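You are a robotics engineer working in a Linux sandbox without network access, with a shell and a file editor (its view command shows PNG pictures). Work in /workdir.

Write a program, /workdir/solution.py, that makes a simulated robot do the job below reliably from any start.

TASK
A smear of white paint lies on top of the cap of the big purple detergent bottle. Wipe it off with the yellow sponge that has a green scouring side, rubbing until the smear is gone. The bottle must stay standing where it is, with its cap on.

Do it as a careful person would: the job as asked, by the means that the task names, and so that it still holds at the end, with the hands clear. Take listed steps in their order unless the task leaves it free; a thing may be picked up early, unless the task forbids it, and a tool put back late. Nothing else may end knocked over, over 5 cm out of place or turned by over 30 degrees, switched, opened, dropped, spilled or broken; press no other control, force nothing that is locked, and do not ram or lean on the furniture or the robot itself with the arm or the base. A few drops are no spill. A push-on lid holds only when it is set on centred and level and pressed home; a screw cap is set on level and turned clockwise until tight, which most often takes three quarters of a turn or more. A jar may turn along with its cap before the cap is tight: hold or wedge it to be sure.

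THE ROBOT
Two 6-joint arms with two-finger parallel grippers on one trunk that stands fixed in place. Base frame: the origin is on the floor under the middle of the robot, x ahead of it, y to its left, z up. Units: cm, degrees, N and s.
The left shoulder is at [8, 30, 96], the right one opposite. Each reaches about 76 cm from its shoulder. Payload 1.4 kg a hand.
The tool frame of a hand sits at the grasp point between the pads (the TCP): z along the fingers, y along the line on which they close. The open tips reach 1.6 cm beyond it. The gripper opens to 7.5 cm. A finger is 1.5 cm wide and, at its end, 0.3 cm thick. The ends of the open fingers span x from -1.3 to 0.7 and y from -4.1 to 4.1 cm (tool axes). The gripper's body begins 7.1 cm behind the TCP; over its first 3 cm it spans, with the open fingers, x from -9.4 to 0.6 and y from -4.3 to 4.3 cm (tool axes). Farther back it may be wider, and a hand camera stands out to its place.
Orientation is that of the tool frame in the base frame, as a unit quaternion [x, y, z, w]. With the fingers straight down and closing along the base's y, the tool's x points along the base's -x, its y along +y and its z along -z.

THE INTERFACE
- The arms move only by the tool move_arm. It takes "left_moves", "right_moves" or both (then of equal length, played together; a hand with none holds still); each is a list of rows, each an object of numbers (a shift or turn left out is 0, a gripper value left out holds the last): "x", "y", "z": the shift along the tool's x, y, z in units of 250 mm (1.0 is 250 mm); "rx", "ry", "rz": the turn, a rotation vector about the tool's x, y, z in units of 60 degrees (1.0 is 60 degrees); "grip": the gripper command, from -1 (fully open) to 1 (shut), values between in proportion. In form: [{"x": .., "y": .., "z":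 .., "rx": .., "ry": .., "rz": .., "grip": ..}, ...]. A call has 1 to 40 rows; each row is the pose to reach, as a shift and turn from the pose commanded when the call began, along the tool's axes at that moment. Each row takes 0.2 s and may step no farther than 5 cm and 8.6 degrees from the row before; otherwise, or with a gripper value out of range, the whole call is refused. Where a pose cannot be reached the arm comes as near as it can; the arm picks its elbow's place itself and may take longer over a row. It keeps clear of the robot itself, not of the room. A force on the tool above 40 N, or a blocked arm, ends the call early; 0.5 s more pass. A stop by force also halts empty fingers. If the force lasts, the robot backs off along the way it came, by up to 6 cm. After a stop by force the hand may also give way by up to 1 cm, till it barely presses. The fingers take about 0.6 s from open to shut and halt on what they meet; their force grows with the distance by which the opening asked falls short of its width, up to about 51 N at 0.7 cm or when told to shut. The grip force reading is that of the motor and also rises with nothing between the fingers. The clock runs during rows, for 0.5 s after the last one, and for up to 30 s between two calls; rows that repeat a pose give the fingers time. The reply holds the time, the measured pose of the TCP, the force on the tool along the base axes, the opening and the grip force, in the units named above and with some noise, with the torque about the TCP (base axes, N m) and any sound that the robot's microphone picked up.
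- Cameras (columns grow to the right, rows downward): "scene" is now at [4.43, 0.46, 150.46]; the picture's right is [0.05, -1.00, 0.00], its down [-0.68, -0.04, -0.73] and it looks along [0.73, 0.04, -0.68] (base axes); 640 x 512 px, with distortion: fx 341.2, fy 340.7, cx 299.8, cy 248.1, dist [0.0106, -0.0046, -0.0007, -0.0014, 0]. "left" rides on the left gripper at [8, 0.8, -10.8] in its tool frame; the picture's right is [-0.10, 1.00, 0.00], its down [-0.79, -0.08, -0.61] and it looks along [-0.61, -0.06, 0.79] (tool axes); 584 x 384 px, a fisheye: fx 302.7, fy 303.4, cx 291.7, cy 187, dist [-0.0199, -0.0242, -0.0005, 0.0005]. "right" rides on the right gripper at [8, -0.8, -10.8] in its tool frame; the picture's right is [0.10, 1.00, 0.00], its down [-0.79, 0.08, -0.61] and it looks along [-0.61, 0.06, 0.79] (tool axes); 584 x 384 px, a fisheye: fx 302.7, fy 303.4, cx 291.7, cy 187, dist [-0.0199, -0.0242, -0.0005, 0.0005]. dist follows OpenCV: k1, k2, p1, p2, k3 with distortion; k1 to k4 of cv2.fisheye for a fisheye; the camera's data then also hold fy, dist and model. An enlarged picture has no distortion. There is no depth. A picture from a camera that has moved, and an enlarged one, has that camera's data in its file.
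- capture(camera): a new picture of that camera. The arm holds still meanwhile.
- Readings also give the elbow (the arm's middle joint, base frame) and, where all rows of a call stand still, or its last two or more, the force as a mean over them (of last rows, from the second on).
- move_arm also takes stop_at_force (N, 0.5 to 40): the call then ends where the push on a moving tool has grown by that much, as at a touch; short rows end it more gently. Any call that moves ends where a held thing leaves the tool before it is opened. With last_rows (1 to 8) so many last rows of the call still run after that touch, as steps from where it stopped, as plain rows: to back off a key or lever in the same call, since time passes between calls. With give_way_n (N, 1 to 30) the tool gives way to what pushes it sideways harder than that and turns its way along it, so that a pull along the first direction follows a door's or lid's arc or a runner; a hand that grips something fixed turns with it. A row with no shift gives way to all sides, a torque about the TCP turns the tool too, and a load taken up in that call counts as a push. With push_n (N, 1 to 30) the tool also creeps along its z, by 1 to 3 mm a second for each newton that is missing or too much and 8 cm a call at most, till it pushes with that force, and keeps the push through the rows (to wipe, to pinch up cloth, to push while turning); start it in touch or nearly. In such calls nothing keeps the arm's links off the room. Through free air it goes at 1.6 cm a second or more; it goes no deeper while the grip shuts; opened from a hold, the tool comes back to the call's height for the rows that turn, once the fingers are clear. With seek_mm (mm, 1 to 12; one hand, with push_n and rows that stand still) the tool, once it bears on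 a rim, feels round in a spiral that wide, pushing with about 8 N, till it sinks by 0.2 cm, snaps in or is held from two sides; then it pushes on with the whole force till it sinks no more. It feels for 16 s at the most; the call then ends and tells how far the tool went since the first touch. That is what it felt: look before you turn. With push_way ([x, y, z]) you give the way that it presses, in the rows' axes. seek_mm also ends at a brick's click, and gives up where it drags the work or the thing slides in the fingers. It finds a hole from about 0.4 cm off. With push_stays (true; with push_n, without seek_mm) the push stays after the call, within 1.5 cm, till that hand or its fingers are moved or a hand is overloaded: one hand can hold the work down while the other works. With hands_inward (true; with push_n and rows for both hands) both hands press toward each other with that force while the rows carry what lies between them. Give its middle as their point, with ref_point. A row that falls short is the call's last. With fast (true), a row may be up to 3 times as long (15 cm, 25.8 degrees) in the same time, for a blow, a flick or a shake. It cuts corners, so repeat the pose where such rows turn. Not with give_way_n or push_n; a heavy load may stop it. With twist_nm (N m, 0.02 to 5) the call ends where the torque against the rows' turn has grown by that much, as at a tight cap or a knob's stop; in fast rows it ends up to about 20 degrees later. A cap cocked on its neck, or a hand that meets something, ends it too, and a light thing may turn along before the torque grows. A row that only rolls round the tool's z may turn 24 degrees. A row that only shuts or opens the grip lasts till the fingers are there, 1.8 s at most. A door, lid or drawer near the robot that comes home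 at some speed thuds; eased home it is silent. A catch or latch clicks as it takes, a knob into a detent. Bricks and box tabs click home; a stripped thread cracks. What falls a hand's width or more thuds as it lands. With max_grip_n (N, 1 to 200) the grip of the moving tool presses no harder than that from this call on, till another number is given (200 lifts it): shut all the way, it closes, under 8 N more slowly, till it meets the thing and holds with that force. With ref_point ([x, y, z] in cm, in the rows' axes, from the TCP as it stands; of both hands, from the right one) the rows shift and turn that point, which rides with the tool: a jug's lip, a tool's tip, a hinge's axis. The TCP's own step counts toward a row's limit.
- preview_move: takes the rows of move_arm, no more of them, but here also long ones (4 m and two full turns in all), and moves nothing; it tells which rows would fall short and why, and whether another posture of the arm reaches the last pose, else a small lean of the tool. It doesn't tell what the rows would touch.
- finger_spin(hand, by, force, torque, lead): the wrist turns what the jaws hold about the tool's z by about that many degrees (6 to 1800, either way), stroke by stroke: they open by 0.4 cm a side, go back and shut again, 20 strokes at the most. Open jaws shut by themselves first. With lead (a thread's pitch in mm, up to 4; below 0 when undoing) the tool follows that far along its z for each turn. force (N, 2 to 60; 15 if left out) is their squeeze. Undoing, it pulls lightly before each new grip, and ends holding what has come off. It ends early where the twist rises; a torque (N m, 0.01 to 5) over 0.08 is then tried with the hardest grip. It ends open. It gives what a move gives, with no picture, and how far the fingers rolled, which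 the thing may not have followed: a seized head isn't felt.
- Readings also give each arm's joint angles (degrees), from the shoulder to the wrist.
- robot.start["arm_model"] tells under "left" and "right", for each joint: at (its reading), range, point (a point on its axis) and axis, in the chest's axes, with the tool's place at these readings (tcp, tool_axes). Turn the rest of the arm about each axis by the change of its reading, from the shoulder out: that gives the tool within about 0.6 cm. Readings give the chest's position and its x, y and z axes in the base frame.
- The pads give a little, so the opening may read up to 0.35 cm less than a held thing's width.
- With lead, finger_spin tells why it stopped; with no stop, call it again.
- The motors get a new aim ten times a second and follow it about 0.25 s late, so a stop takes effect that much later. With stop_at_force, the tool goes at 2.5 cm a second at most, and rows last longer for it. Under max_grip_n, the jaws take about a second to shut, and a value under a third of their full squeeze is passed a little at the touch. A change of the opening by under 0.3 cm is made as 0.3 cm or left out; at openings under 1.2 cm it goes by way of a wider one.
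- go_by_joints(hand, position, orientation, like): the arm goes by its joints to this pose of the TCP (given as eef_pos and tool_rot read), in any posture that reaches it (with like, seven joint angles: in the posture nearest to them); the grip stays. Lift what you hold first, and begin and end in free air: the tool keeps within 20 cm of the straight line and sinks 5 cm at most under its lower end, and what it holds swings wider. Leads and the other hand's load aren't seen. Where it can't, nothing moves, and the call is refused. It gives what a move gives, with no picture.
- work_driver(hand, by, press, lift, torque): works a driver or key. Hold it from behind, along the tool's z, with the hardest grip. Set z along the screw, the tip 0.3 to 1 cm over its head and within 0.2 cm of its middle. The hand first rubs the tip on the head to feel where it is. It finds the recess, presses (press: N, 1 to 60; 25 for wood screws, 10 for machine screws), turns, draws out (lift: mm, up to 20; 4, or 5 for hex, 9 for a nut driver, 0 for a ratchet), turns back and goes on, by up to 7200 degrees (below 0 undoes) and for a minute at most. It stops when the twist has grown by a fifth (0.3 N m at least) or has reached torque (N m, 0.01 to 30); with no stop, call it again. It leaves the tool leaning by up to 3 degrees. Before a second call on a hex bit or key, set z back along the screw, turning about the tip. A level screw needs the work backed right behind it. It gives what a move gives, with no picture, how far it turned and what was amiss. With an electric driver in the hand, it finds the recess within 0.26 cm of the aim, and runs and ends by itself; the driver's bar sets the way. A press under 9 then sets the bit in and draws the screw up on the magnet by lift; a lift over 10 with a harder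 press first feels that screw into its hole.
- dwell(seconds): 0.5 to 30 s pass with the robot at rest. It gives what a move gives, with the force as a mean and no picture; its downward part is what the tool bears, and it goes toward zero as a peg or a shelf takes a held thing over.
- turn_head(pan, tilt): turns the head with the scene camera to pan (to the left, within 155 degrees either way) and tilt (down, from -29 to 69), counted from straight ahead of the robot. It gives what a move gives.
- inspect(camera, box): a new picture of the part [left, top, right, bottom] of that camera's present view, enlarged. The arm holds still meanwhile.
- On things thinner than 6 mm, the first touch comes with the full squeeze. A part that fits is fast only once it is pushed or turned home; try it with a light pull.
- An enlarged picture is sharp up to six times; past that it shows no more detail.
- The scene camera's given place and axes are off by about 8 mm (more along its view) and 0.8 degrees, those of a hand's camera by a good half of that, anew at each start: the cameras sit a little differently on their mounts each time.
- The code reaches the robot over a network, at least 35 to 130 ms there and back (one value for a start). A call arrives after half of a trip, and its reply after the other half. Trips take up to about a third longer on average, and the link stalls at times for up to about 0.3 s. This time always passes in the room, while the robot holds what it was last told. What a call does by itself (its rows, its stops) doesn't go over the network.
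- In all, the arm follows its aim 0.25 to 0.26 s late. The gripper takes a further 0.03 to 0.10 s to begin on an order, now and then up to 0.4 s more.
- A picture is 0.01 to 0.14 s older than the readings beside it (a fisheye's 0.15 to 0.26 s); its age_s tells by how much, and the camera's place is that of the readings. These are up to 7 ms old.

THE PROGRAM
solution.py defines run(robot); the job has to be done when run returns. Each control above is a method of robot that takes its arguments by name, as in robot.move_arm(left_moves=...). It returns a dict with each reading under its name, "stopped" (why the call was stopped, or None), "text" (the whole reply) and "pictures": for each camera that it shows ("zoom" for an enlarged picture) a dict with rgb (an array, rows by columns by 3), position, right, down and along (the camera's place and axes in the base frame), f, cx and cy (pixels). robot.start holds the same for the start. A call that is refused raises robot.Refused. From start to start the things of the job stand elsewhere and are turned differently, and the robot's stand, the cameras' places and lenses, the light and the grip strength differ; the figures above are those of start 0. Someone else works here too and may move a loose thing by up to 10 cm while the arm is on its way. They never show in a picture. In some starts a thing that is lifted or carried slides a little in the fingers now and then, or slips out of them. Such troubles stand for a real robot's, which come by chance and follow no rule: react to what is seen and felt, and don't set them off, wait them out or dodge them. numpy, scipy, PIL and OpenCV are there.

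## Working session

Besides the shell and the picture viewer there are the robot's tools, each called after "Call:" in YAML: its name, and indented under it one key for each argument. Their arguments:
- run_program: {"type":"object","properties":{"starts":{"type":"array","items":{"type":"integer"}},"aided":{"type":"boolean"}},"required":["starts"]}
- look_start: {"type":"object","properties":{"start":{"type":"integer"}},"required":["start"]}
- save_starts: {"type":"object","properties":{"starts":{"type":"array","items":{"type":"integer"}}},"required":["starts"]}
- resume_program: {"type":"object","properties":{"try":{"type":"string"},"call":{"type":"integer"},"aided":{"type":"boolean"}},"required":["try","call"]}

Start 0 reads:
t: 0.0
left_eef_pos: [39.93, 30.33, 88.48]
left_tool_rot: [-0.001, 1.0, 0.003, 0.005]
left_wrist_force: [0.6, 0.3, 0.3]
left_torque: [0.01, -0.02, 0.0]
left_gripper_width: 7.5
left_finger_force: 0.1
left_joint angles: [-0.3, 26.8, 0.0, 93.2, 59.5, 90.4, -0.2]
left_elbow: [19.9, 30.09, 119.6]
right_eef_pos: [39.75, -29.97, 88.32]
right_tool_rot: [-0.005, 1.0, -0.003, 0.002]
right_wrist_force: [0.4, -0.1, 0.8]
right_torque: [0.02, -0.02, 0.03]
right_gripper_width: 7.5
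right_finger_force: 0.1
right_joint angles: [0.3, 26.8, 0.0, 93.5, 59.5, 90.4, -0.3]
right_elbow: [19.9, -29.89, 119.6]
chest position: [-0.01, 0.01, 96.0]
chest axes: [[1.0, 0.0, 0.0], [0.0, 1.0, 0.0], [0.0, 0.0, 1.0]]
head pan, tilt: [2.9, 43.1]
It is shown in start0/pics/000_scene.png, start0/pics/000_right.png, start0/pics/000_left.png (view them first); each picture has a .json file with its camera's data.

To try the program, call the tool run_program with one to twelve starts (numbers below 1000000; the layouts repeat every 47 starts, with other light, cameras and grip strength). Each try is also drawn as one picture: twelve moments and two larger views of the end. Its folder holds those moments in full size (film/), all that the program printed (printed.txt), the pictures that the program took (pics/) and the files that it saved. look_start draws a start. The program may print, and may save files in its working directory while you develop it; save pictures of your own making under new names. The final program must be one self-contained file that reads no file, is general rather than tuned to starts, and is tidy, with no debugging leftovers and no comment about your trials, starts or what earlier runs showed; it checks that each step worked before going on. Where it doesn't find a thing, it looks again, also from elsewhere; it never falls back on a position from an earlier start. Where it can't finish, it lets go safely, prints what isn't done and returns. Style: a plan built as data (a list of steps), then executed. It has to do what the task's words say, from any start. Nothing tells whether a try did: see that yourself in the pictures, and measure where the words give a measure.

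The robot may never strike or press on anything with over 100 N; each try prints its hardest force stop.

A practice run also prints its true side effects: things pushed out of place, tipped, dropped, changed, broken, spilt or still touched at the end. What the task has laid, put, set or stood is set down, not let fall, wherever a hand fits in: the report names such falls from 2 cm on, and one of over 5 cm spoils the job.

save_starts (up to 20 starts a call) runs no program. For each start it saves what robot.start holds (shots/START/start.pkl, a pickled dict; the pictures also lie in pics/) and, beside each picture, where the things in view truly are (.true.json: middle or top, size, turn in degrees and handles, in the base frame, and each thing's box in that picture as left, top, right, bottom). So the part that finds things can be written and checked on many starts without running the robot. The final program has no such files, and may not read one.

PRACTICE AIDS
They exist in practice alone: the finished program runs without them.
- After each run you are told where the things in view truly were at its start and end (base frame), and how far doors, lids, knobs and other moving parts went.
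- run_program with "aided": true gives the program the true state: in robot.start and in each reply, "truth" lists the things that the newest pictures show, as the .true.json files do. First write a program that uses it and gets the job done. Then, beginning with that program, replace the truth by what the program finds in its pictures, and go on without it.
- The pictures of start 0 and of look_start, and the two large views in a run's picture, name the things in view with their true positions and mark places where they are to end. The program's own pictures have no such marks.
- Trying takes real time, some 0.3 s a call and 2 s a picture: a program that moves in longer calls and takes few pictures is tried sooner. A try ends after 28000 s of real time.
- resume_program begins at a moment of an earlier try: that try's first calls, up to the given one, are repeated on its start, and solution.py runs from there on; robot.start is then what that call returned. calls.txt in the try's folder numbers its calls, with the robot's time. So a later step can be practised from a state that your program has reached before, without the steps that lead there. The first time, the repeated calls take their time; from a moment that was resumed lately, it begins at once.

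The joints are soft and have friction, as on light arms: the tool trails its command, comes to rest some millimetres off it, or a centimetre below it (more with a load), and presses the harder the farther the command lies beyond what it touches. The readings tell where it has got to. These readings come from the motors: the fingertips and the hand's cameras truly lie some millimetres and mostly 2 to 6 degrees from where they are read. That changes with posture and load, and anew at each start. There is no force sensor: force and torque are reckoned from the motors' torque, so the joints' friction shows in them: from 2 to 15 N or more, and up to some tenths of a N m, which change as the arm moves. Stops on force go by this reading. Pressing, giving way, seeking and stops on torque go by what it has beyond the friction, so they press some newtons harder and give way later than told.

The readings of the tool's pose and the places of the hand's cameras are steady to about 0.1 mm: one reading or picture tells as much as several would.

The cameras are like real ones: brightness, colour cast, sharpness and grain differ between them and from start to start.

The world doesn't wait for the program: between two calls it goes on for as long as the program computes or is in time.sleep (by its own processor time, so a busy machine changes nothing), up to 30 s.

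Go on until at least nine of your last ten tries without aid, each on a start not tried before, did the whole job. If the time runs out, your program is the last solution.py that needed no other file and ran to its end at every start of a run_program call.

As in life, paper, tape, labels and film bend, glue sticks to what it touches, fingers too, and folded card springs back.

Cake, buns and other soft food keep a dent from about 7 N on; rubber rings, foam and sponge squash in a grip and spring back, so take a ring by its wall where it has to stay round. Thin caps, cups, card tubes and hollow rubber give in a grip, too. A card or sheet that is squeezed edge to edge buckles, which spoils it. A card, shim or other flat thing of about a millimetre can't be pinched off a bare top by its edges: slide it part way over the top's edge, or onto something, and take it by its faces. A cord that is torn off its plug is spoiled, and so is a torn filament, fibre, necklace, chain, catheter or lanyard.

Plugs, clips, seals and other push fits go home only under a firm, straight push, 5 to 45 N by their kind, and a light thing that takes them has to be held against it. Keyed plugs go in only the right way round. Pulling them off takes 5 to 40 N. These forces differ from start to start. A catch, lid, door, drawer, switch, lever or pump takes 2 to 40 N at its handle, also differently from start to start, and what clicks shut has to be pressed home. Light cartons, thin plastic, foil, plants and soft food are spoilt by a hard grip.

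```bash
cd /workdir; ls -laR . | head -50; cat start0/pics/*.json; nproc; python3 -c "import cv2,scipy,numpy,sys;print(cv2.__version__,scipy.__version__,numpy.__version__,sys.version)"
```

```text
.:
total 16
drwxr-xr-x  4 agent agent 4096 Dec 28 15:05 .
drwxr-xr-x 22 root  root  4096 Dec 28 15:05 ..
drwxr-xr-x  2 agent agent 4096 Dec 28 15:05 pics
drwxr-xr-x  3 agent agent 4096 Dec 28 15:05 start0

./pics:
total 8
drwxr-xr-x 2 agent agent 4096 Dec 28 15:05 .
drwxr-xr-x 4 agent agent 4096 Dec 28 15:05 ..

./start0:
total 12
drwxr-xr-x 3 agent agent 4096 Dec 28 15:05 .
drwxr-xr-x 4 agent agent 4096 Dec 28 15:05 ..
drwxr-xr-x 2 agent agent 4096 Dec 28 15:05 pics

./start0/pics:
total 900
drwxr-xr-x 2 agent agent   4096 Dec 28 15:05 .
drwxr-xr-x 3 agent agent   4096 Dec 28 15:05 ..
-rw-r--r-- 1 agent agent    271 Jan  1  1970 000_left.json
-rw-r--r-- 1 agent agent 251022 Jan  1  1970 000_left.png
-rw-r--r-- 1 agent agent    274 Jan  1  1970 000_right.json
-rw-r--r-- 1 agent agent 268546 Jan  1  1970 000_right.png
-rw-r--r-- 1 agent agent    274 Jan  1  1970 000_scene.json
-rw-r--r-- 1 agent agent 375072 Jan  1  1970 000_scene.png
{"position": [31.9, 31.12, 99.11], "right": [0.0964, 0.9953, 0.0088], "down": [0.7804, -0.0811, 0.62], "along": [0.6178, -0.0529, -0.7845], "f": 302.7, "cx": 291.7, "cy": 187.0, "fy": 303.4, "dist": [-0.0199, -0.0242, -0.0005, 0.0005], "model": "fisheye", "age_s": 0.172}{"position": [31.7, -30.73, 99.02], "right": [-0.1079, 0.9942, -0.0061], "down": [0.7838, 0.0888, 0.6146], "along": [0.6115, 0.0616, -0.7888], "f": 302.7, "cx": 291.7, "cy": 187.0, "fy": 303.4, "dist": [-0.0199, -0.0242, -0.0005, 0.0005], "model": "fisheye", "age_s": 0.185}{"position": [4.43, 0.46, 150.46], "right": [0.0514, -0.9987, 0.0], "down": [-0.6824, -0.0351, -0.7302], "along":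 [0.7292, 0.0375, -0.6833], "f": 341.2, "cx": 299.8, "cy": 248.1, "fy": 340.7, "dist": [0.0106, -0.0046, -0.0007, -0.0014, 0], "model": "radial", "age_s": 0.041}2
4.12.0 1.16.1 2.3.5 3.13.15 (main, Aug  5 2026, 12:25:43) [GCC 15.3.0]
```

View /workdir/start0/pics/000_scene.png

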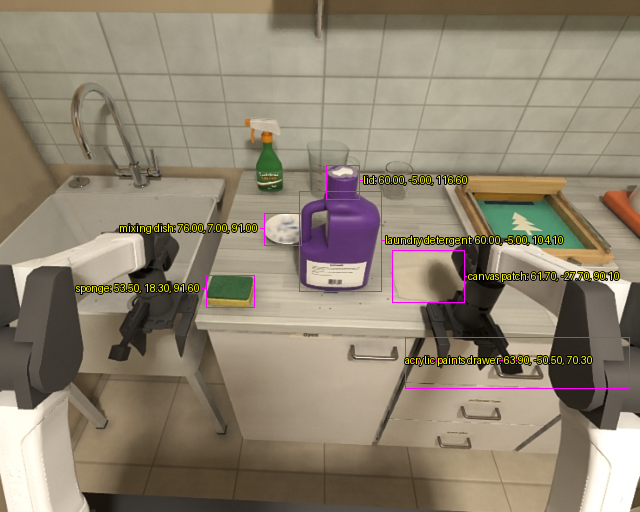

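View /workdir/start0/pics/000_left.png

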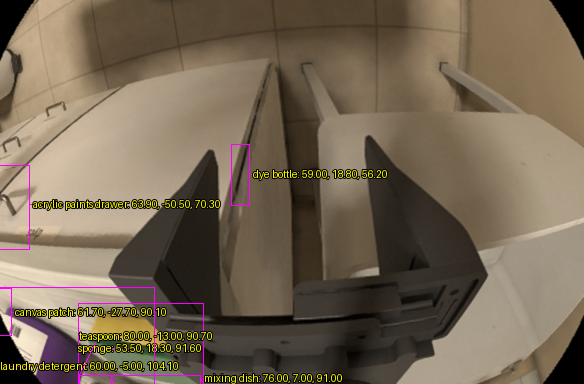

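View /workdir/start0/pics/000_right.png

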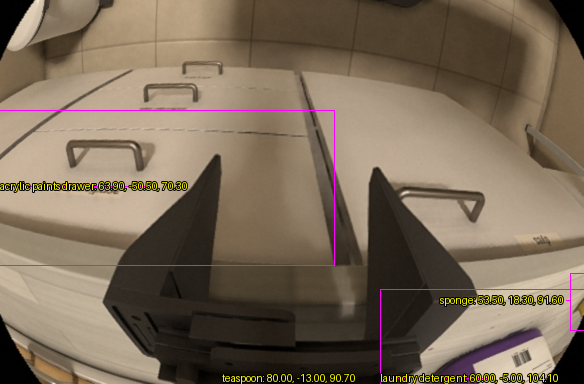

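Call:
save_starts:
  starts: [0,1,2,3,4,5,6,7,8,9,10,11,12,13,14,15,16,17,18,19]

```text
shots/0: start.pkl, pics/000_scene.true.json, pics/000_right.true.json, pics/000_left.true.json
shots/1: start.pkl, pics/000_scene.true.json, pics/000_right.true.json, pics/000_left.true.json
shots/2: start.pkl, pics/000_scene.true.json, pics/000_right.true.json, pics/000_left.true.json
shots/3: start.pkl, pics/000_scene.true.json, pics/000_right.true.json, pics/000_left.true.json
shots/4: start.pkl, pics/000_scene.true.json, pics/000_right.true.json, pics/000_left.true.json
shots/5: start.pkl, pics/000_scene.true.json, pics/000_right.true.json, pics/000_left.true.json
shots/6: start.pkl, pics/000_scene.true.json, pics/000_right.true.json, pics/000_left.true.json
shots/7: start.pkl, pics/000_scene.true.json, pics/000_right.true.json, pics/000_left.true.json
shots/8: start.pkl, pics/000_scene.true.json, pics/000_right.true.json, pics/000_left.true.json
shots/9: start.pkl, pics/000_scene.true.json, pics/000_right.true.json, pics/000_left.true.json
shots/10: start.pkl, pics/000_scene.true.json, pics/000_right.true.json, pics/000_left.true.json
shots/11: start.pkl, pics/000_scene.true.json, pics/000_right.true.json, pics/000_left.true.json
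shots/12: start.pkl, pics/000_scene.true.json, pics/000_right.true.json, pics/000_left.true.json
shots/13: start.pkl, pics/000_scene.true.json, pics/000_right.true.json, pics/000_left.true.json
shots/14: start.pkl, pics/000_scene.true.json, pics/000_right.true.json, pics/000_left.true.json
shots/15: start.pkl, pics/000_scene.true.json, pics/000_right.true.json, pics/000_left.true.json
shots/16: start.pkl, pics/000_scene.true.json, pics/000_right.true.json, pics/000_left.true.json
shots/17: start.pkl, pics/000_scene.true.json, pics/000_right.true.json, pics/000_left.true.json
shots/18: start.pkl, pics/000_scene.true.json, pics/000_right.true.json, pics/000_left.true.json
shots/19: start.pkl, pics/000_scene.true.json, pics/000_right.true.json, pics/000_left.true.json
```

```bash
cd /workdir; ls; ls -R shots | head -30; cat shots/0/pics/*scene*.true.json
```

```text
pics
shots
start0
shots:
0
1
10
11
12
13
14
15
16
17
18
19
2
3
4
5
6
7
8
9

shots/0:
pics
start.pkl

shots/0/pics:
000_left.json
000_left.png
000_left.true.json
{"time_s": 0.0, "things": [{"name": "sponge", "centre": [53.5, 18.3, 91.6], "corners": [[50.3, 13.9, 91.7], [56.3, 13.7, 90.3], [56.6, 22.7, 90.3], [50.7, 22.9, 90.3]], "top_z": 93.2, "box": [206, 275, 254, 307]}, {"name": "canvas patch", "centre": [61.7, -27.7, 90.1], "corners": [[53.8, -35.4, 90.1], [69.5, -36.0, 90.7], [70.0, -20.4, 90.1], [54.3, -19.7, 90.2]], "top_z": 90.7, "own_corners": [[69.5, -36.0, 90.7], [70.0, -20.4, 90.1], [54.3, -19.7, 90.2], [53.8, -35.4, 90.1]], "lies_open": 1.0, "box": [392, 250, 464, 302]}, {"name": "laundry detergent", "centre": [60.0, -5.0, 104.1], "size": [16.5, 9.2, 28.3], "yaw": 90.0, "tilt": 0, "foot_top_z": [90.0, 118.3], "handles": [[60.0, 1.7, 106.3]], "box": [299, 191, 381, 291]}, {"name": "acrylic paints drawer",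 "centre": [63.9, -50.5, 70.3], "handles": [[45.4, -50.5, 72.8]], "moves": "slides", "axis": [-1.0, 0.0, 0.0], "now": 0.0, "shut_open": [0.0, 35.0], "box": [405, 337, 629, 388]}, {"name": "dye bottle", "centre": [59.0, 18.8, 56.2], "size": [5.2, 5.2, 15.3], "yaw": -92.0, "tilt": 0, "foot_top_z": [48.6, 63.9]}, {"name": "mixing dish", "centre": [76.0, 7.0, 91.0], "size": [13.0, 12.7, 2.0], "yaw": 90.0, "tilt": 0, "foot_top_z": [90.0, 92.0], "box": [264, 213, 301, 245]}, {"name": "lid", "centre": [60.0, -5.0, 116.6], "size": [5.8, 5.8, 4.0], "yaw": 90.0, "tilt": 0, "foot_top_z": [114.6, 118.6], "box": [326, 165, 359, 199]}, {"name": "teaspoon", "centre": [80.0, -13.0, 90.7], "size": [14.0, 2.9, 1.4], "yaw": 90.0, "tilt": 0, "foot_top_z": [90.0, 91.4], "handles": [[80.0, -14.9, 90.7]]}]}
```

Call:
save_starts:
  starts: [20,21,22,23,24,25,26,27,28,29,30,31,32,33,34,35,36,37,38,39]

```text
shots/20: start.pkl, pics/000_scene.true.json, pics/000_right.true.json, pics/000_left.true.json
shots/21: start.pkl, pics/000_scene.true.json, pics/000_right.true.json, pics/000_left.true.json
shots/22: start.pkl, pics/000_scene.true.json, pics/000_right.true.json, pics/000_left.true.json
shots/23: start.pkl, pics/000_scene.true.json, pics/000_right.true.json, pics/000_left.true.json
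shots/24: start.pkl, pics/000_scene.true.json, pics/000_right.true.json, pics/000_left.true.json
shots/25: start.pkl, pics/000_scene.true.json, pics/000_right.true.json, pics/000_left.true.json
shots/26: start.pkl, pics/000_scene.true.json, pics/000_right.true.json, pics/000_left.true.json
shots/27: start.pkl, pics/000_scene.true.json, pics/000_right.true.json, pics/000_left.true.json
shots/28: start.pkl, pics/000_scene.true.json, pics/000_right.true.json, pics/000_left.true.json
shots/29: start.pkl, pics/000_scene.true.json, pics/000_right.true.json, pics/000_left.true.json
shots/30: start.pkl, pics/000_scene.true.json, pics/000_right.true.json, pics/000_left.true.json
shots/31: start.pkl, pics/000_scene.true.json, pics/000_right.true.json, pics/000_left.true.json
shots/32: start.pkl, pics/000_scene.true.json, pics/000_right.true.json, pics/000_left.true.json
shots/33: start.pkl, pics/000_scene.true.json, pics/000_right.true.json, pics/000_left.true.json
shots/34: start.pkl, pics/000_scene.true.json, pics/000_right.true.json, pics/000_left.true.json
shots/35: start.pkl, pics/000_scene.true.json, pics/000_right.true.json, pics/000_left.true.json
shots/36: start.pkl, pics/000_scene.true.json, pics/000_right.true.json, pics/000_left.true.json
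shots/37: start.pkl, pics/000_scene.true.json, pics/000_right.true.json, pics/000_left.true.json
shots/38: start.pkl, pics/000_scene.true.json, pics/000_right.true.json, pics/000_left.true.json
shots/39: start.pkl, pics/000_scene.true.json, pics/000_right.true.json, pics/000_left.true.json
```

Call:
save_starts:
  starts: [40,41,42,43,44,45,46,47,48,49,50,51,52,53,54,55,56,57,58,59]

```text
shots/40: start.pkl, pics/000_scene.true.json, pics/000_right.true.json, pics/000_left.true.json
shots/41: start.pkl, pics/000_scene.true.json, pics/000_right.true.json, pics/000_left.true.json
shots/42: start.pkl, pics/000_scene.true.json, pics/000_right.true.json, pics/000_left.true.json
shots/43: start.pkl, pics/000_scene.true.json, pics/000_right.true.json, pics/000_left.true.json
shots/44: start.pkl, pics/000_scene.true.json, pics/000_right.true.json, pics/000_left.true.json
shots/45: start.pkl, pics/000_scene.true.json, pics/000_right.true.json, pics/000_left.true.json
shots/46: start.pkl, pics/000_scene.true.json, pics/000_right.true.json, pics/000_left.true.json
shots/47: start.pkl, pics/000_scene.true.json, pics/000_right.true.json, pics/000_left.true.json
shots/48: start.pkl, pics/000_scene.true.json, pics/000_right.true.json, pics/000_left.true.json
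shots/49: start.pkl, pics/000_scene.true.json, pics/000_right.true.json, pics/000_left.true.json
shots/50: start.pkl, pics/000_scene.true.json, pics/000_right.true.json, pics/000_left.true.json
shots/51: start.pkl, pics/000_scene.true.json, pics/000_right.true.json, pics/000_left.true.json
shots/52: start.pkl, pics/000_scene.true.json, pics/000_right.true.json, pics/000_left.true.json
shots/53: start.pkl, pics/000_scene.true.json, pics/000_right.true.json, pics/000_left.true.json
shots/54: start.pkl, pics/000_scene.true.json, pics/000_right.true.json, pics/000_left.true.json
shots/55: start.pkl, pics/000_scene.true.json, pics/000_right.true.json, pics/000_left.true.json
shots/56: start.pkl, pics/000_scene.true.json, pics/000_right.true.json, pics/000_left.true.json
shots/57: start.pkl, pics/000_scene.true.json, pics/000_right.true.json, pics/000_left.true.json
shots/58: start.pkl, pics/000_scene.true.json, pics/000_right.true.json, pics/000_left.true.json
shots/59: start.pkl, pics/000_scene.true.json, pics/000_right.true.json, pics/000_left.true.json
```

```bash
cd /workdir; mkdir -p dev; cat > dev/survey.py <<'E'
import json,pickle,numpy as np,os
for s in sorted(int(x) for x in os.listdir('shots')):
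    t=json.load(open(f'shots/{s}/pics/000_scene.true.json'))['things']
    d={x['name']:x for x in t}
    st=pickle.load(open(f'shots/{s}/start.pkl','rb'))
    sp=d.get('sponge');b=d.get('laundry detergent');l=d.get('lid')
    c=np.array(sp['corners']);e=c[2]-c[1];e2=c[1]-c[0]
    if np.linalg.norm(e2[:2])>np.linalg.norm(e[:2]): e,e2=e2,e
    print(s,'sp',sp['centre'],sp['top_z'],'L%.1f W%.1f'%(np.linalg.norm(e[:2]),np.linalg.norm(e2[:2])),'ang %.0f'%(np.degrees(np.arctan2(e[1],e[0]))%180),'| b',b['centre'],b['size'],b['yaw'],'| lid',l['size'],l['foot_top_z'],'| head',st['head pan, tilt'] if 'head pan, tilt' in st else None, st['left_eef_pos'],st['chest position'] if 'chest position' in st else None)
print(st.keys()); print(st['arm_model']); print(st['text']); print({k:v for k,v in st['pictures']['scene'].items() if k!='rgb'})
E
python3 dev/survey.py
```

```text
0 sp [53.5, 18.3, 91.6] 93.2 L9.0 W6.0 ang 88 | b [60.0, -5.0, 104.1] [16.5, 9.2, 28.3] 90.0 | lid [5.8, 5.8, 4.0] [114.6, 118.6] | head [2.9, 43.1] [39.93, 30.33, 88.48] [-0.01, 0.01, 96.0]
1 sp [62.2, 10.7, 91.6] 93.2 L8.9 W5.9 ang 94 | b [55.0, -15.0, 104.1] [16.5, 9.2, 28.3] 90.0 | lid [5.8, 5.8, 4.0] [114.6, 118.6] | head [-0.3, 33.0] [39.77, 30.36, 88.59] [0.01, 0.02, 95.98]
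2 sp [62.2, 18.0, 91.6] 93.2 L9.0 W6.1 ang 74 | b [60.0, -5.0, 104.1] [16.5, 9.2, 28.3] 90.0 | lid [5.8, 5.8, 4.0] [114.6, 118.6] | head [-0.7, 32.4] [39.98, 29.78, 89.06] [0.01, 0.01, 96.0]
3 sp [50.8, 15.8, 91.6] 93.2 L8.9 W5.9 ang 42 | b [60.0, -10.0, 104.1] [16.5, 9.2, 28.3] 90.0 | lid [5.8, 5.8, 4.0] [114.6, 118.6] | head [-6.9, 46.3] [39.76, 30.08, 88.55] [-0.01, -0.01, 95.99]
4 sp [48.8, 6.6, 91.6] 93.2 L8.9 W5.9 ang 70 | b [55.0, -10.0, 104.1] [16.5, 9.2, 28.3] 90.0 | lid [5.8, 5.8, 4.0] [114.6, 118.6] | head [-10.6, 50.9] [39.78, 29.73, 88.56] [0.01, 0.02, 96.01]
5 sp [63.4, 10.4, 91.6] 93.2 L9.0 W6.0 ang 128 | b [65.0, -10.0, 104.1] [16.5, 9.2, 28.3] 90.0 | lid [5.8, 5.8, 4.0] [114.6, 118.6] | head [9.6, 39.5] [39.67, 30.26, 88.56] [-0.01, 0.0, 96.01]
6 sp [52.5, 18.2, 91.6] 93.2 L8.9 W6.0 ang 70 | b [60.0, -5.0, 104.1] [16.5, 9.2, 28.3] 90.0 | lid [5.8, 5.8, 4.0] [114.6, 118.6] | head [1.2, 35.2] [39.72, 30.33, 88.48] [-0.01, -0.01, 96.02]
7 sp [54.7, 9.8, 91.6] 93.2 L8.9 W5.9 ang 4 | b [55.0, -10.0, 104.1] [16.5, 9.2, 28.3] 90.0 | lid [5.8, 5.8, 4.0] [114.6, 118.6] | head [4.7, 38.0] [39.8, 29.75, 88.54] [0.01, -0.02, 95.99]Traceback (most recent call last):
  File "/workdir/dev/survey.py", line 9, in <module>
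    print(s,'sp',sp['centre'],sp['top_z'],'L%.1f W%.1f'%(np.linalg.norm(e[:2]),np.linalg.norm(e2[:2])),'ang %.0f'%(np.degrees(np.arctan2(e[1],e[0]))%180),'| b',b['centre'],b['size'],b['yaw'],'| lid',l['size'],l['foot_top_z'],'| head',st['head pan, tilt'] if 'head pan, tilt' in st else None, st['left_eef_pos'],st['chest position'] if 'chest position' in st else None)
                                                                                                                                                                                                       ~^^^^^^^^
TypeError: 'NoneType' object is not subscriptable
```

```bash
cd /workdir; cat > dev/survey.py <<'E'
import json,pickle,numpy as np,os
for s in sorted(int(x) for x in os.listdir('shots')):
    t=json.load(open(f'shots/{s}/pics/000_scene.true.json'))['things']
    d={x['name']:x for x in t}
    st=pickle.load(open(f'shots/{s}/start.pkl','rb'))
    sp=d.get('sponge');b=d.get('laundry detergent');l=d.get('lid')
    o=f'{s} '
    if sp:
        c=np.array(sp['corners']);e=c[2]-c[1];e2=c[1]-c[0]
        if np.linalg.norm(e2[:2])>np.linalg.norm(e[:2]): e,e2=e2,e
        o+='sp %s L%.1f W%.1f a%.0f'%(sp['centre'],np.linalg.norm(e[:2]),np.linalg.norm(e2[:2]),np.degrees(np.arctan2(e[1],e[0]))%180)
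    if b: o+=' | b %s %s %s h%s'%(b['centre'],b['size'][2],b['yaw'],b['handles'][0][1]-b['centre'][1]>0)
    if l: o+=' | lid %s'%l['centre']
    o+=' head %s'%st['head pan, tilt']
    print(o)
print(st.keys()); print(st['arm_model']); print(st['text']); print({k:v for k,v in st['pictures']['scene'].items() if k!='rgb'})
E
python3 dev/survey.py
python3 - <<'E'
from PIL import Image
for k in range(2):
    M=Image.new('RGB',(640*3,512*3))
    for i in range(9):
        s=1+k*9+i
        import pickle
        M.paste(Image.fromarray(pickle.load(open(f'/workdir/shots/{s}/start.pkl','rb'))['pictures']['scene']['rgb']),(640*(i%3),512*(i//3)))
    M.save(f'/workdir/dev/m{k}.jpg',quality=88)
E
```

```text
0 sp [53.5, 18.3, 91.6] L9.0 W6.0 a88 | b [60.0, -5.0, 104.1] 28.3 90.0 hTrue | lid [60.0, -5.0, 116.6] head [2.9, 43.1]
1 sp [62.2, 10.7, 91.6] L8.9 W5.9 a94 | b [55.0, -15.0, 104.1] 28.3 90.0 hTrue | lid [55.0, -15.0, 116.6] head [-0.3, 33.0]
2 sp [62.2, 18.0, 91.6] L9.0 W6.1 a74 | b [60.0, -5.0, 104.1] 28.3 90.0 hTrue | lid [60.0, -5.0, 116.6] head [-0.7, 32.4]
3 sp [50.8, 15.8, 91.6] L8.9 W5.9 a42 | b [60.0, -10.0, 104.1] 28.3 90.0 hTrue | lid [60.0, -10.0, 116.6] head [-6.9, 46.3]
4 sp [48.8, 6.6, 91.6] L8.9 W5.9 a70 | b [55.0, -10.0, 104.1] 28.3 90.0 hTrue | lid [55.0, -10.0, 116.6] head [-10.6, 50.9]
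5 sp [63.4, 10.4, 91.6] L9.0 W6.0 a128 | b [65.0, -10.0, 104.1] 28.3 90.0 hTrue | lid [65.0, -10.0, 116.6] head [9.6, 39.5]
6 sp [52.5, 18.2, 91.6] L8.9 W6.0 a70 | b [60.0, -5.0, 104.1] 28.3 90.0 hTrue | lid [60.0, -5.0, 116.6] head [1.2, 35.2]
7 sp [54.7, 9.8, 91.6] L8.9 W5.9 a4 | b [55.0, -10.0, 104.1] 28.3 90.0 hTrue | lid [55.0, -10.0, 116.6] head [4.7, 38.0]
8 sp [67.3, 16.4, 91.6] L9.0 W6.0 a135 | b [65.0, -5.0, 104.1] 28.3 90.0 hTrue head [7.4, 43.8]
9 sp [62.2, 14.4, 91.6] L8.9 W6.0 a117 | b [60.0, -5.0, 104.1] 28.3 90.0 hTrue | lid [60.0, -5.0, 116.6] head [15.6, 43.8]
10 sp [51.6, 16.1, 91.6] L9.0 W6.0 a23 | b [60.0, -10.0, 104.1] 28.3 90.0 hTrue | lid [60.0, -10.0, 116.6] head [-3.9, 49.0]
11 sp [50.3, 15.5, 91.6] L9.0 W6.0 a35 | b [60.0, -10.0, 104.1] 28.3 90.0 hTrue | lid [60.0, -10.0, 116.6] head [14.2, 42.9]
12 sp [67.2, 5.9, 91.6] L9.0 W5.9 a16 | b [65.0, -10.0, 104.1] 28.3 90.0 hTrue | lid [65.0, -10.0, 116.6] head [-16.7, 34.3]
13 sp [57.6, 13.5, 91.6] L9.0 W6.0 a52 | b [60.0, -5.0, 104.1] 28.3 90.0 hTrue | lid [60.0, -5.0, 116.6] head [8.4, 36.1]
14 sp [52.2, 12.3, 91.6] L9.0 W6.0 a127 | b [60.0, -10.0, 104.1] 28.3 90.0 hTrue | lid [60.0, -10.0, 116.6] head [-7.5, 40.7]
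15 sp [62.9, 2.9, 91.6] L9.0 W6.0 a67 | b [60.0, -15.0, 104.1] 28.3 90.0 hTrue | lid [60.0, -15.0, 116.6] head [5.7, 30.7]
16 sp [48.1, 10.6, 91.6] L9.0 W6.0 a172 | b [55.0, -15.0, 104.1] 28.3 90.0 hTrue | lid [55.0, -15.0, 116.6] head [-0.4, 45.5]
17 sp [57.4, 11.0, 91.6] L9.0 W6.0 a153 | b [55.0, -10.0, 104.1] 28.3 90.0 hTrue | lid [55.0, -10.0, 116.6] head [-1.1, 43.7]
18 sp [62.8, 7.7, 91.6] L9.0 W5.9 a165 | b [60.0, -15.0, 104.1] 28.3 90.0 hTrue | lid [60.0, -15.0, 116.6] head [7.3, 38.9]
19 sp [63.9, 6.2, 91.6] L9.0 W5.9 a7 | b [65.0, -10.0, 104.1] 28.3 90.0 hTrue | lid [65.0, -10.0, 116.6] head [-15.3, 39.5]
20 sp [54.2, 6.1, 91.6] L9.0 W6.0 a176 | b [55.0, -10.0, 104.1] 28.3 90.0 hTrue | lid [55.0, -10.0, 116.6] head [6.2, 42.1]
21 sp [49.8, 12.5, 91.6] L8.9 W6.0 a49 | b [55.0, -10.0, 104.1] 28.3 90.0 hTrue | lid [55.0, -10.0, 116.6] head [-6.1, 46.7]
22 sp [58.7, 6.9, 91.6] L9.0 W6.0 a15 | b [60.0, -10.0, 104.1] 28.3 90.0 hTrue | lid [60.0, -10.0, 116.6] head [11.3, 41.8]
23 sp [51.0, 15.5, 91.6] L9.0 W5.9 a60 | b [60.0, -10.0, 104.1] 28.3 90.0 hTrue | lid [60.0, -10.0, 116.6] head [5.8, 48.9]
24 sp [58.5, 11.4, 91.6] L8.9 W6.0 a176 | b [60.0, -10.0, 104.1] 28.3 90.0 hTrue | lid [60.0, -10.0, 116.6] head [6.7, 39.3]
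25 sp [51.3, 11.0, 91.6] L9.0 W6.0 a107 | b [60.0, -15.0, 104.1] 28.3 90.0 hTrue | lid [60.0, -15.0, 116.6] head [-15.0, 50.6]
26 sp [61.9, 13.7, 91.6] L9.0 W5.9 a118 | b [60.0, -10.0, 104.1] 28.3 90.0 hTrue | lid [60.0, -10.0, 116.6] head [-1.6, 40.7]
27 sp [51.4, 11.4, 91.6] L9.0 W6.1 a31 | b [60.0, -10.0, 104.1] 28.3 90.0 hTrue | lid [60.0, -10.0, 116.6] head [-0.7, 37.7]
28 sp [58.4, 6.5, 91.6] L9.0 W6.0 a56 | b [60.0, -10.0, 104.1] 28.3 90.0 hTrue | lid [60.0, -10.0, 116.6] head [-2.8, 41.6]
29 sp [52.4, 2.9, 91.6] L9.0 W5.9 a69 | b [60.0, -15.0, 104.1] 28.3 90.0 hTrue | lid [60.0, -15.0, 116.6] head [-15.6, 42.4]
30 sp [56.6, 9.8, 91.6] L8.9 W6.0 a155 | b [55.0, -15.0, 104.1] 28.3 90.0 hTrue | lid [55.0, -15.0, 116.6] head [-17.4, 44.0]
31 sp [55.9, 9.1, 91.6] L9.0 W6.0 a29 | b [60.0, -10.0, 104.1] 28.3 90.0 hTrue | lid [60.0, -10.0, 116.6] head [-1.2, 44.6]
32 sp [61.4, 8.3, 91.6] L8.9 W6.0 a139 | b [65.0, -10.0, 104.1] 28.3 90.0 hTrue | lid [65.0, -10.0, 116.6] head [7.3, 34.2]
33 sp [60.6, 4.5, 91.6] L9.0 W6.0 a89 | b [60.0, -10.0, 104.1] 28.3 90.0 hTrue | lid [60.0, -10.0, 116.6] head [0.4, 37.5]
34 sp [50.3, 10.3, 91.6] L9.0 W6.0 a101 | b [60.0, -15.0, 104.1] 28.3 90.0 hTrue | lid [60.0, -15.0, 116.6] head [-13.3, 39.6]
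35 sp [68.8, 14.9, 91.6] L8.9 W6.0 a164 | b [65.0, -10.0, 104.1] 28.3 90.0 hTrue | lid [65.0, -10.0, 116.6] head [9.7, 35.7]
36 sp [62.3, 14.6, 91.6] L8.9 W5.9 a70 | b [60.0, -10.0, 104.1] 28.3 90.0 hTrue | lid [60.0, -10.0, 116.6] head [16.6, 36.5]
37 sp [53.6, 5.4, 91.6] L8.9 W6.0 a179 | b [60.0, -10.0, 104.1] 28.3 90.0 hTrue | lid [60.0, -10.0, 116.6] head [-11.9, 47.6]
38 sp [57.9, 15.1, 91.6] L8.9 W6.0 a117 | b [60.0, -5.0, 104.1] 28.3 90.0 hTrue | lid [60.0, -5.0, 116.6] head [4.0, 45.2]
39 sp [59.0, 14.4, 91.6] L9.0 W6.0 a174 | b [60.0, -5.0, 104.1] 28.3 90.0 hTrue | lid [60.0, -5.0, 116.6] head [-8.9, 46.9]
40 sp [55.6, 4.3, 91.6] L8.9 W6.0 a102 | b [65.0, -15.0, 104.1] 28.3 90.0 hTrue | lid [65.0, -15.0, 116.6] head [-19.1, 42.1]
41 sp [51.4, 14.1, 91.6] L9.0 W5.9 a120 | b [55.0, -10.0, 104.1] 28.3 90.0 hTrue | lid [55.0, -10.0, 116.6] head [-6.3, 45.8]
42 sp [60.9, 9.7, 91.6] L9.0 W6.0 a124 | b [60.0, -10.0, 104.1] 28.3 90.0 hTrue | lid [60.0, -10.0, 116.6] head [-6.8, 33.0]
43 sp [46.1, 10.8, 91.6] L9.0 W6.0 a61 | b [55.0, -10.0, 104.1] 28.3 90.0 hTrue | lid [55.0, -10.0, 116.6] head [12.8, 51.6]
44 sp [63.7, 12.1, 91.6] L8.9 W5.9 a132 | b [65.0, -10.0, 104.1] 28.3 90.0 hTrue | lid [65.0, -10.0, 116.6] head [-5.2, 33.1]
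45 sp [47.7, 5.6, 91.6] L8.9 W6.0 a131 | b [55.0, -10.0, 104.1] 28.3 90.0 hTrue | lid [55.0, -10.0, 116.6] head [0.6, 40.4]
46 sp [50.6, 10.6, 91.6] L9.0 W6.1 a40 | b [60.0, -15.0, 104.1] 28.3 90.0 hTrue | lid [60.0, -15.0, 116.6] head [5.3, 44.6]
47 sp [53.5, 18.3, 91.6] L9.0 W6.0 a88 | b [60.0, -5.0, 104.1] 28.3 90.0 hTrue | lid [60.0, -5.0, 116.6] head [-3.6, 50.4]
48 sp [62.2, 10.7, 91.6] L8.9 W5.9 a94 | b [55.0, -15.0, 104.1] 28.3 90.0 hTrue | lid [55.0, -15.0, 116.6] head [3.0, 33.8]
49 sp [62.2, 18.0, 91.6] L9.0 W6.1 a74 | b [60.0, -5.0, 104.1] 28.3 90.0 hTrue | lid [60.0, -5.0, 116.6] head [5.4, 31.7]
50 sp [50.8, 15.8, 91.6] L8.9 W5.9 a42 | b [60.0, -10.0, 104.1] 28.3 90.0 hTrue | lid [60.0, -10.0, 116.6] head [13.5, 45.6]
51 sp [48.8, 6.6, 91.6] L8.9 W5.9 a70 | b [55.0, -10.0, 104.1] 28.3 90.0 hTrue | lid [55.0, -10.0, 116.6] head [8.0, 45.2]
52 sp [63.4, 10.4, 91.6] L9.0 W6.0 a128 | b [65.0, -10.0, 104.1] 28.3 90.0 hTrue | lid [65.0, -10.0, 116.6] head [1.0, 38.2]
53 sp [52.5, 18.2, 91.6] L8.9 W6.0 a70 | b [60.0, -5.0, 104.1] 28.3 90.0 hTrue | lid [60.0, -5.0, 116.6] head [14.4, 43.9]
54 sp [54.7, 9.8, 91.6] L8.9 W5.9 a4 | b [55.0, -10.0, 104.1] 28.3 90.0 hTrue | lid [55.0, -10.0, 116.6] head [7.5, 33.3]
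55 sp [67.3, 16.4, 91.6] L9.0 W6.0 a135 | b [65.0, -5.0, 104.1] 28.3 90.0 hTrue head [10.0, 32.1]
56 sp [62.2, 14.4, 91.6] L8.9 W6.0 a117 | b [60.0, -5.0, 104.1] 28.3 90.0 hTrue | lid [60.0, -5.0, 116.6] head [18.1, 32.2]
57 sp [51.6, 16.1, 91.6] L9.0 W6.0 a23 | b [60.0, -10.0, 104.1] 28.3 90.0 hTrue | lid [60.0, -10.0, 116.6] head [-0.3, 34.4]
58 sp [50.3, 15.5, 91.6] L9.0 W6.0 a35 | b [60.0, -10.0, 104.1] 28.3 90.0 hTrue | lid [60.0, -10.0, 116.6] head [-6.7, 47.9]
59 sp [67.2, 5.9, 91.6] L9.0 W5.9 a16 | b [65.0, -10.0, 104.1] 28.3 90.0 hTrue | lid [65.0, -10.0, 116.6] head [-5.6, 36.3]
dict_keys(['stopped', 'text', 't', 'left_eef_pos', 'left_tool_rot', 'left_wrist_force', 'left_torque', 'left_gripper_width', 'left_finger_force', 'left_joint angles', 'left_elbow', 'right_eef_pos', 'right_tool_rot', 'right_wrist_force', 'right_torque', 'right_gripper_width', 'right_finger_force', 'right_joint angles', 'right_elbow', 'chest position', 'chest axes', 'head pan, tilt', 'pictures', 'arm_model'])
{'left': {'at': [-0.27, 26.53, 0.0, 93.08, 60.24, 89.32, -0.35], 'range': [[-148.0, 173.0], [-88.0, 118.0], [0.0, 0.0], [2.0, 175.0], [-88.0, 88.0], [2.0, 178.0], [-118.0, 118.0]], 'point': [[6.0, 30.0, -4.09], [8.0, 30.01, 0.0], [8.0, 30.01, 0.0], [19.79, 30.06, 23.62], [44.06, 30.17, 16.73], [48.03, 30.19, 9.34], [44.09, 30.13, 5.8]], 'axis': [[0.0, 0.0, -1.0], [-0.0046, 1.0, 0.0], [0.0, 0.0, 0.0], [-0.0046, 1.0, 0.0], [-0.0046, 1.0, 0.0], [1.0, 0.0046, 0.0027], [-0.0028, 0.0119, 0.9999]], 'slides': [False, False, False, False, False, False, False], 'tcp': [39.72, 29.98, -7.31], 'tool_axes': [[-1.0, 0.0014, -0.0028], [0.0014, 0.9999, -0.0119], [0.0028, -0.0119, -0.9999]]}, 'right': {'at': [-0.25, 26.78, 0.0, 93.23, 60.59, 90.17, -0.24], 'range': [[-148.0, 173.0], [-88.0, 118.0], [0.0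, 0.0], [2.0, 175.0], [-88.0, 88.0], [2.0, 178.0], [-118.0, 118.0]], 'point': [[6.0, -30.0, -4.09], [8.0, -30.01, 0.0], [8.0, -30.01, 0.0], [19.9, -30.06, 23.57], [44.11, -30.16, 16.51], [47.98, -30.18, 9.07], [44.0, -30.18, 5.58]], 'axis': [[0.0, 0.0, 1.0], [0.0043, 1.0, 0.0], [0.0, 0.0, 0.0], [0.0043, 1.0, 0.0], [0.0043, 1.0, 0.0], [-0.9999, 0.0043, 0.0105], [-0.0105, -0.0029, -0.9999]], 'slides': [False, False, False, False, False, False, False], 'tcp': [39.46, -30.21, -7.47], 'tool_axes': [[-0.9999, 0.0002, 0.0105], [0.0001, 1.0, -0.0029], [-0.0105, -0.0029, -0.9999]]}}
t: 0.0
left_eef_pos: [39.73, 29.99, 88.69]
left_tool_rot: [0.001, 1.0, -0.006, 0.002]
left_wrist_force: [0.2, 0.5, -0.2]
left_torque: [0.01, -0.01, -0.01]
left_gripper_width: 7.5
left_finger_force: 0.0
left_joint angles: [-0.3, 26.5, 0.0, 93.1, 60.2, 89.3, -0.3]
left_elbow: [19.8, 30.1, 119.6]
right_eef_pos: [39.46, -30.21, 88.53]
right_tool_rot: [0.0, 1.0, -0.002, -0.005]
right_wrist_force: [-0.4, -1.0, 0.2]
right_torque: [0.01, -0.01, -0.02]
right_gripper_width: 7.5
right_finger_force: 0.0
right_joint angles: [-0.2, 26.8, 0.0, 93.2, 60.6, 90.2, -0.2]
right_elbow: [19.9, -30.11, 119.6]
chest position: [-0.01, 0.02, 96.02]
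chest axes: [[1.0, 0.0, 0.0], [0.0, 1.0, 0.0], [0.0, 0.0, 1.0]]
head pan, tilt: [-5.6, 36.3]
{'position': array([  4.93,  -0.94, 151.56]), 'right': array([-0.0976, -0.9952,  0.    ]), 'down': array([-0.5898,  0.0578, -0.8055]), 'along': array([ 0.8017, -0.0786, -0.5926]), 'f': 273.7, 'cx': 299.8, 'cy': 248.1, 'fy': 273.3, 'dist': array([ 0.0106, -0.0046, -0.0007, -0.0014,  0.    ]), 'model': 'radial', 'age_s': 0.016}
```

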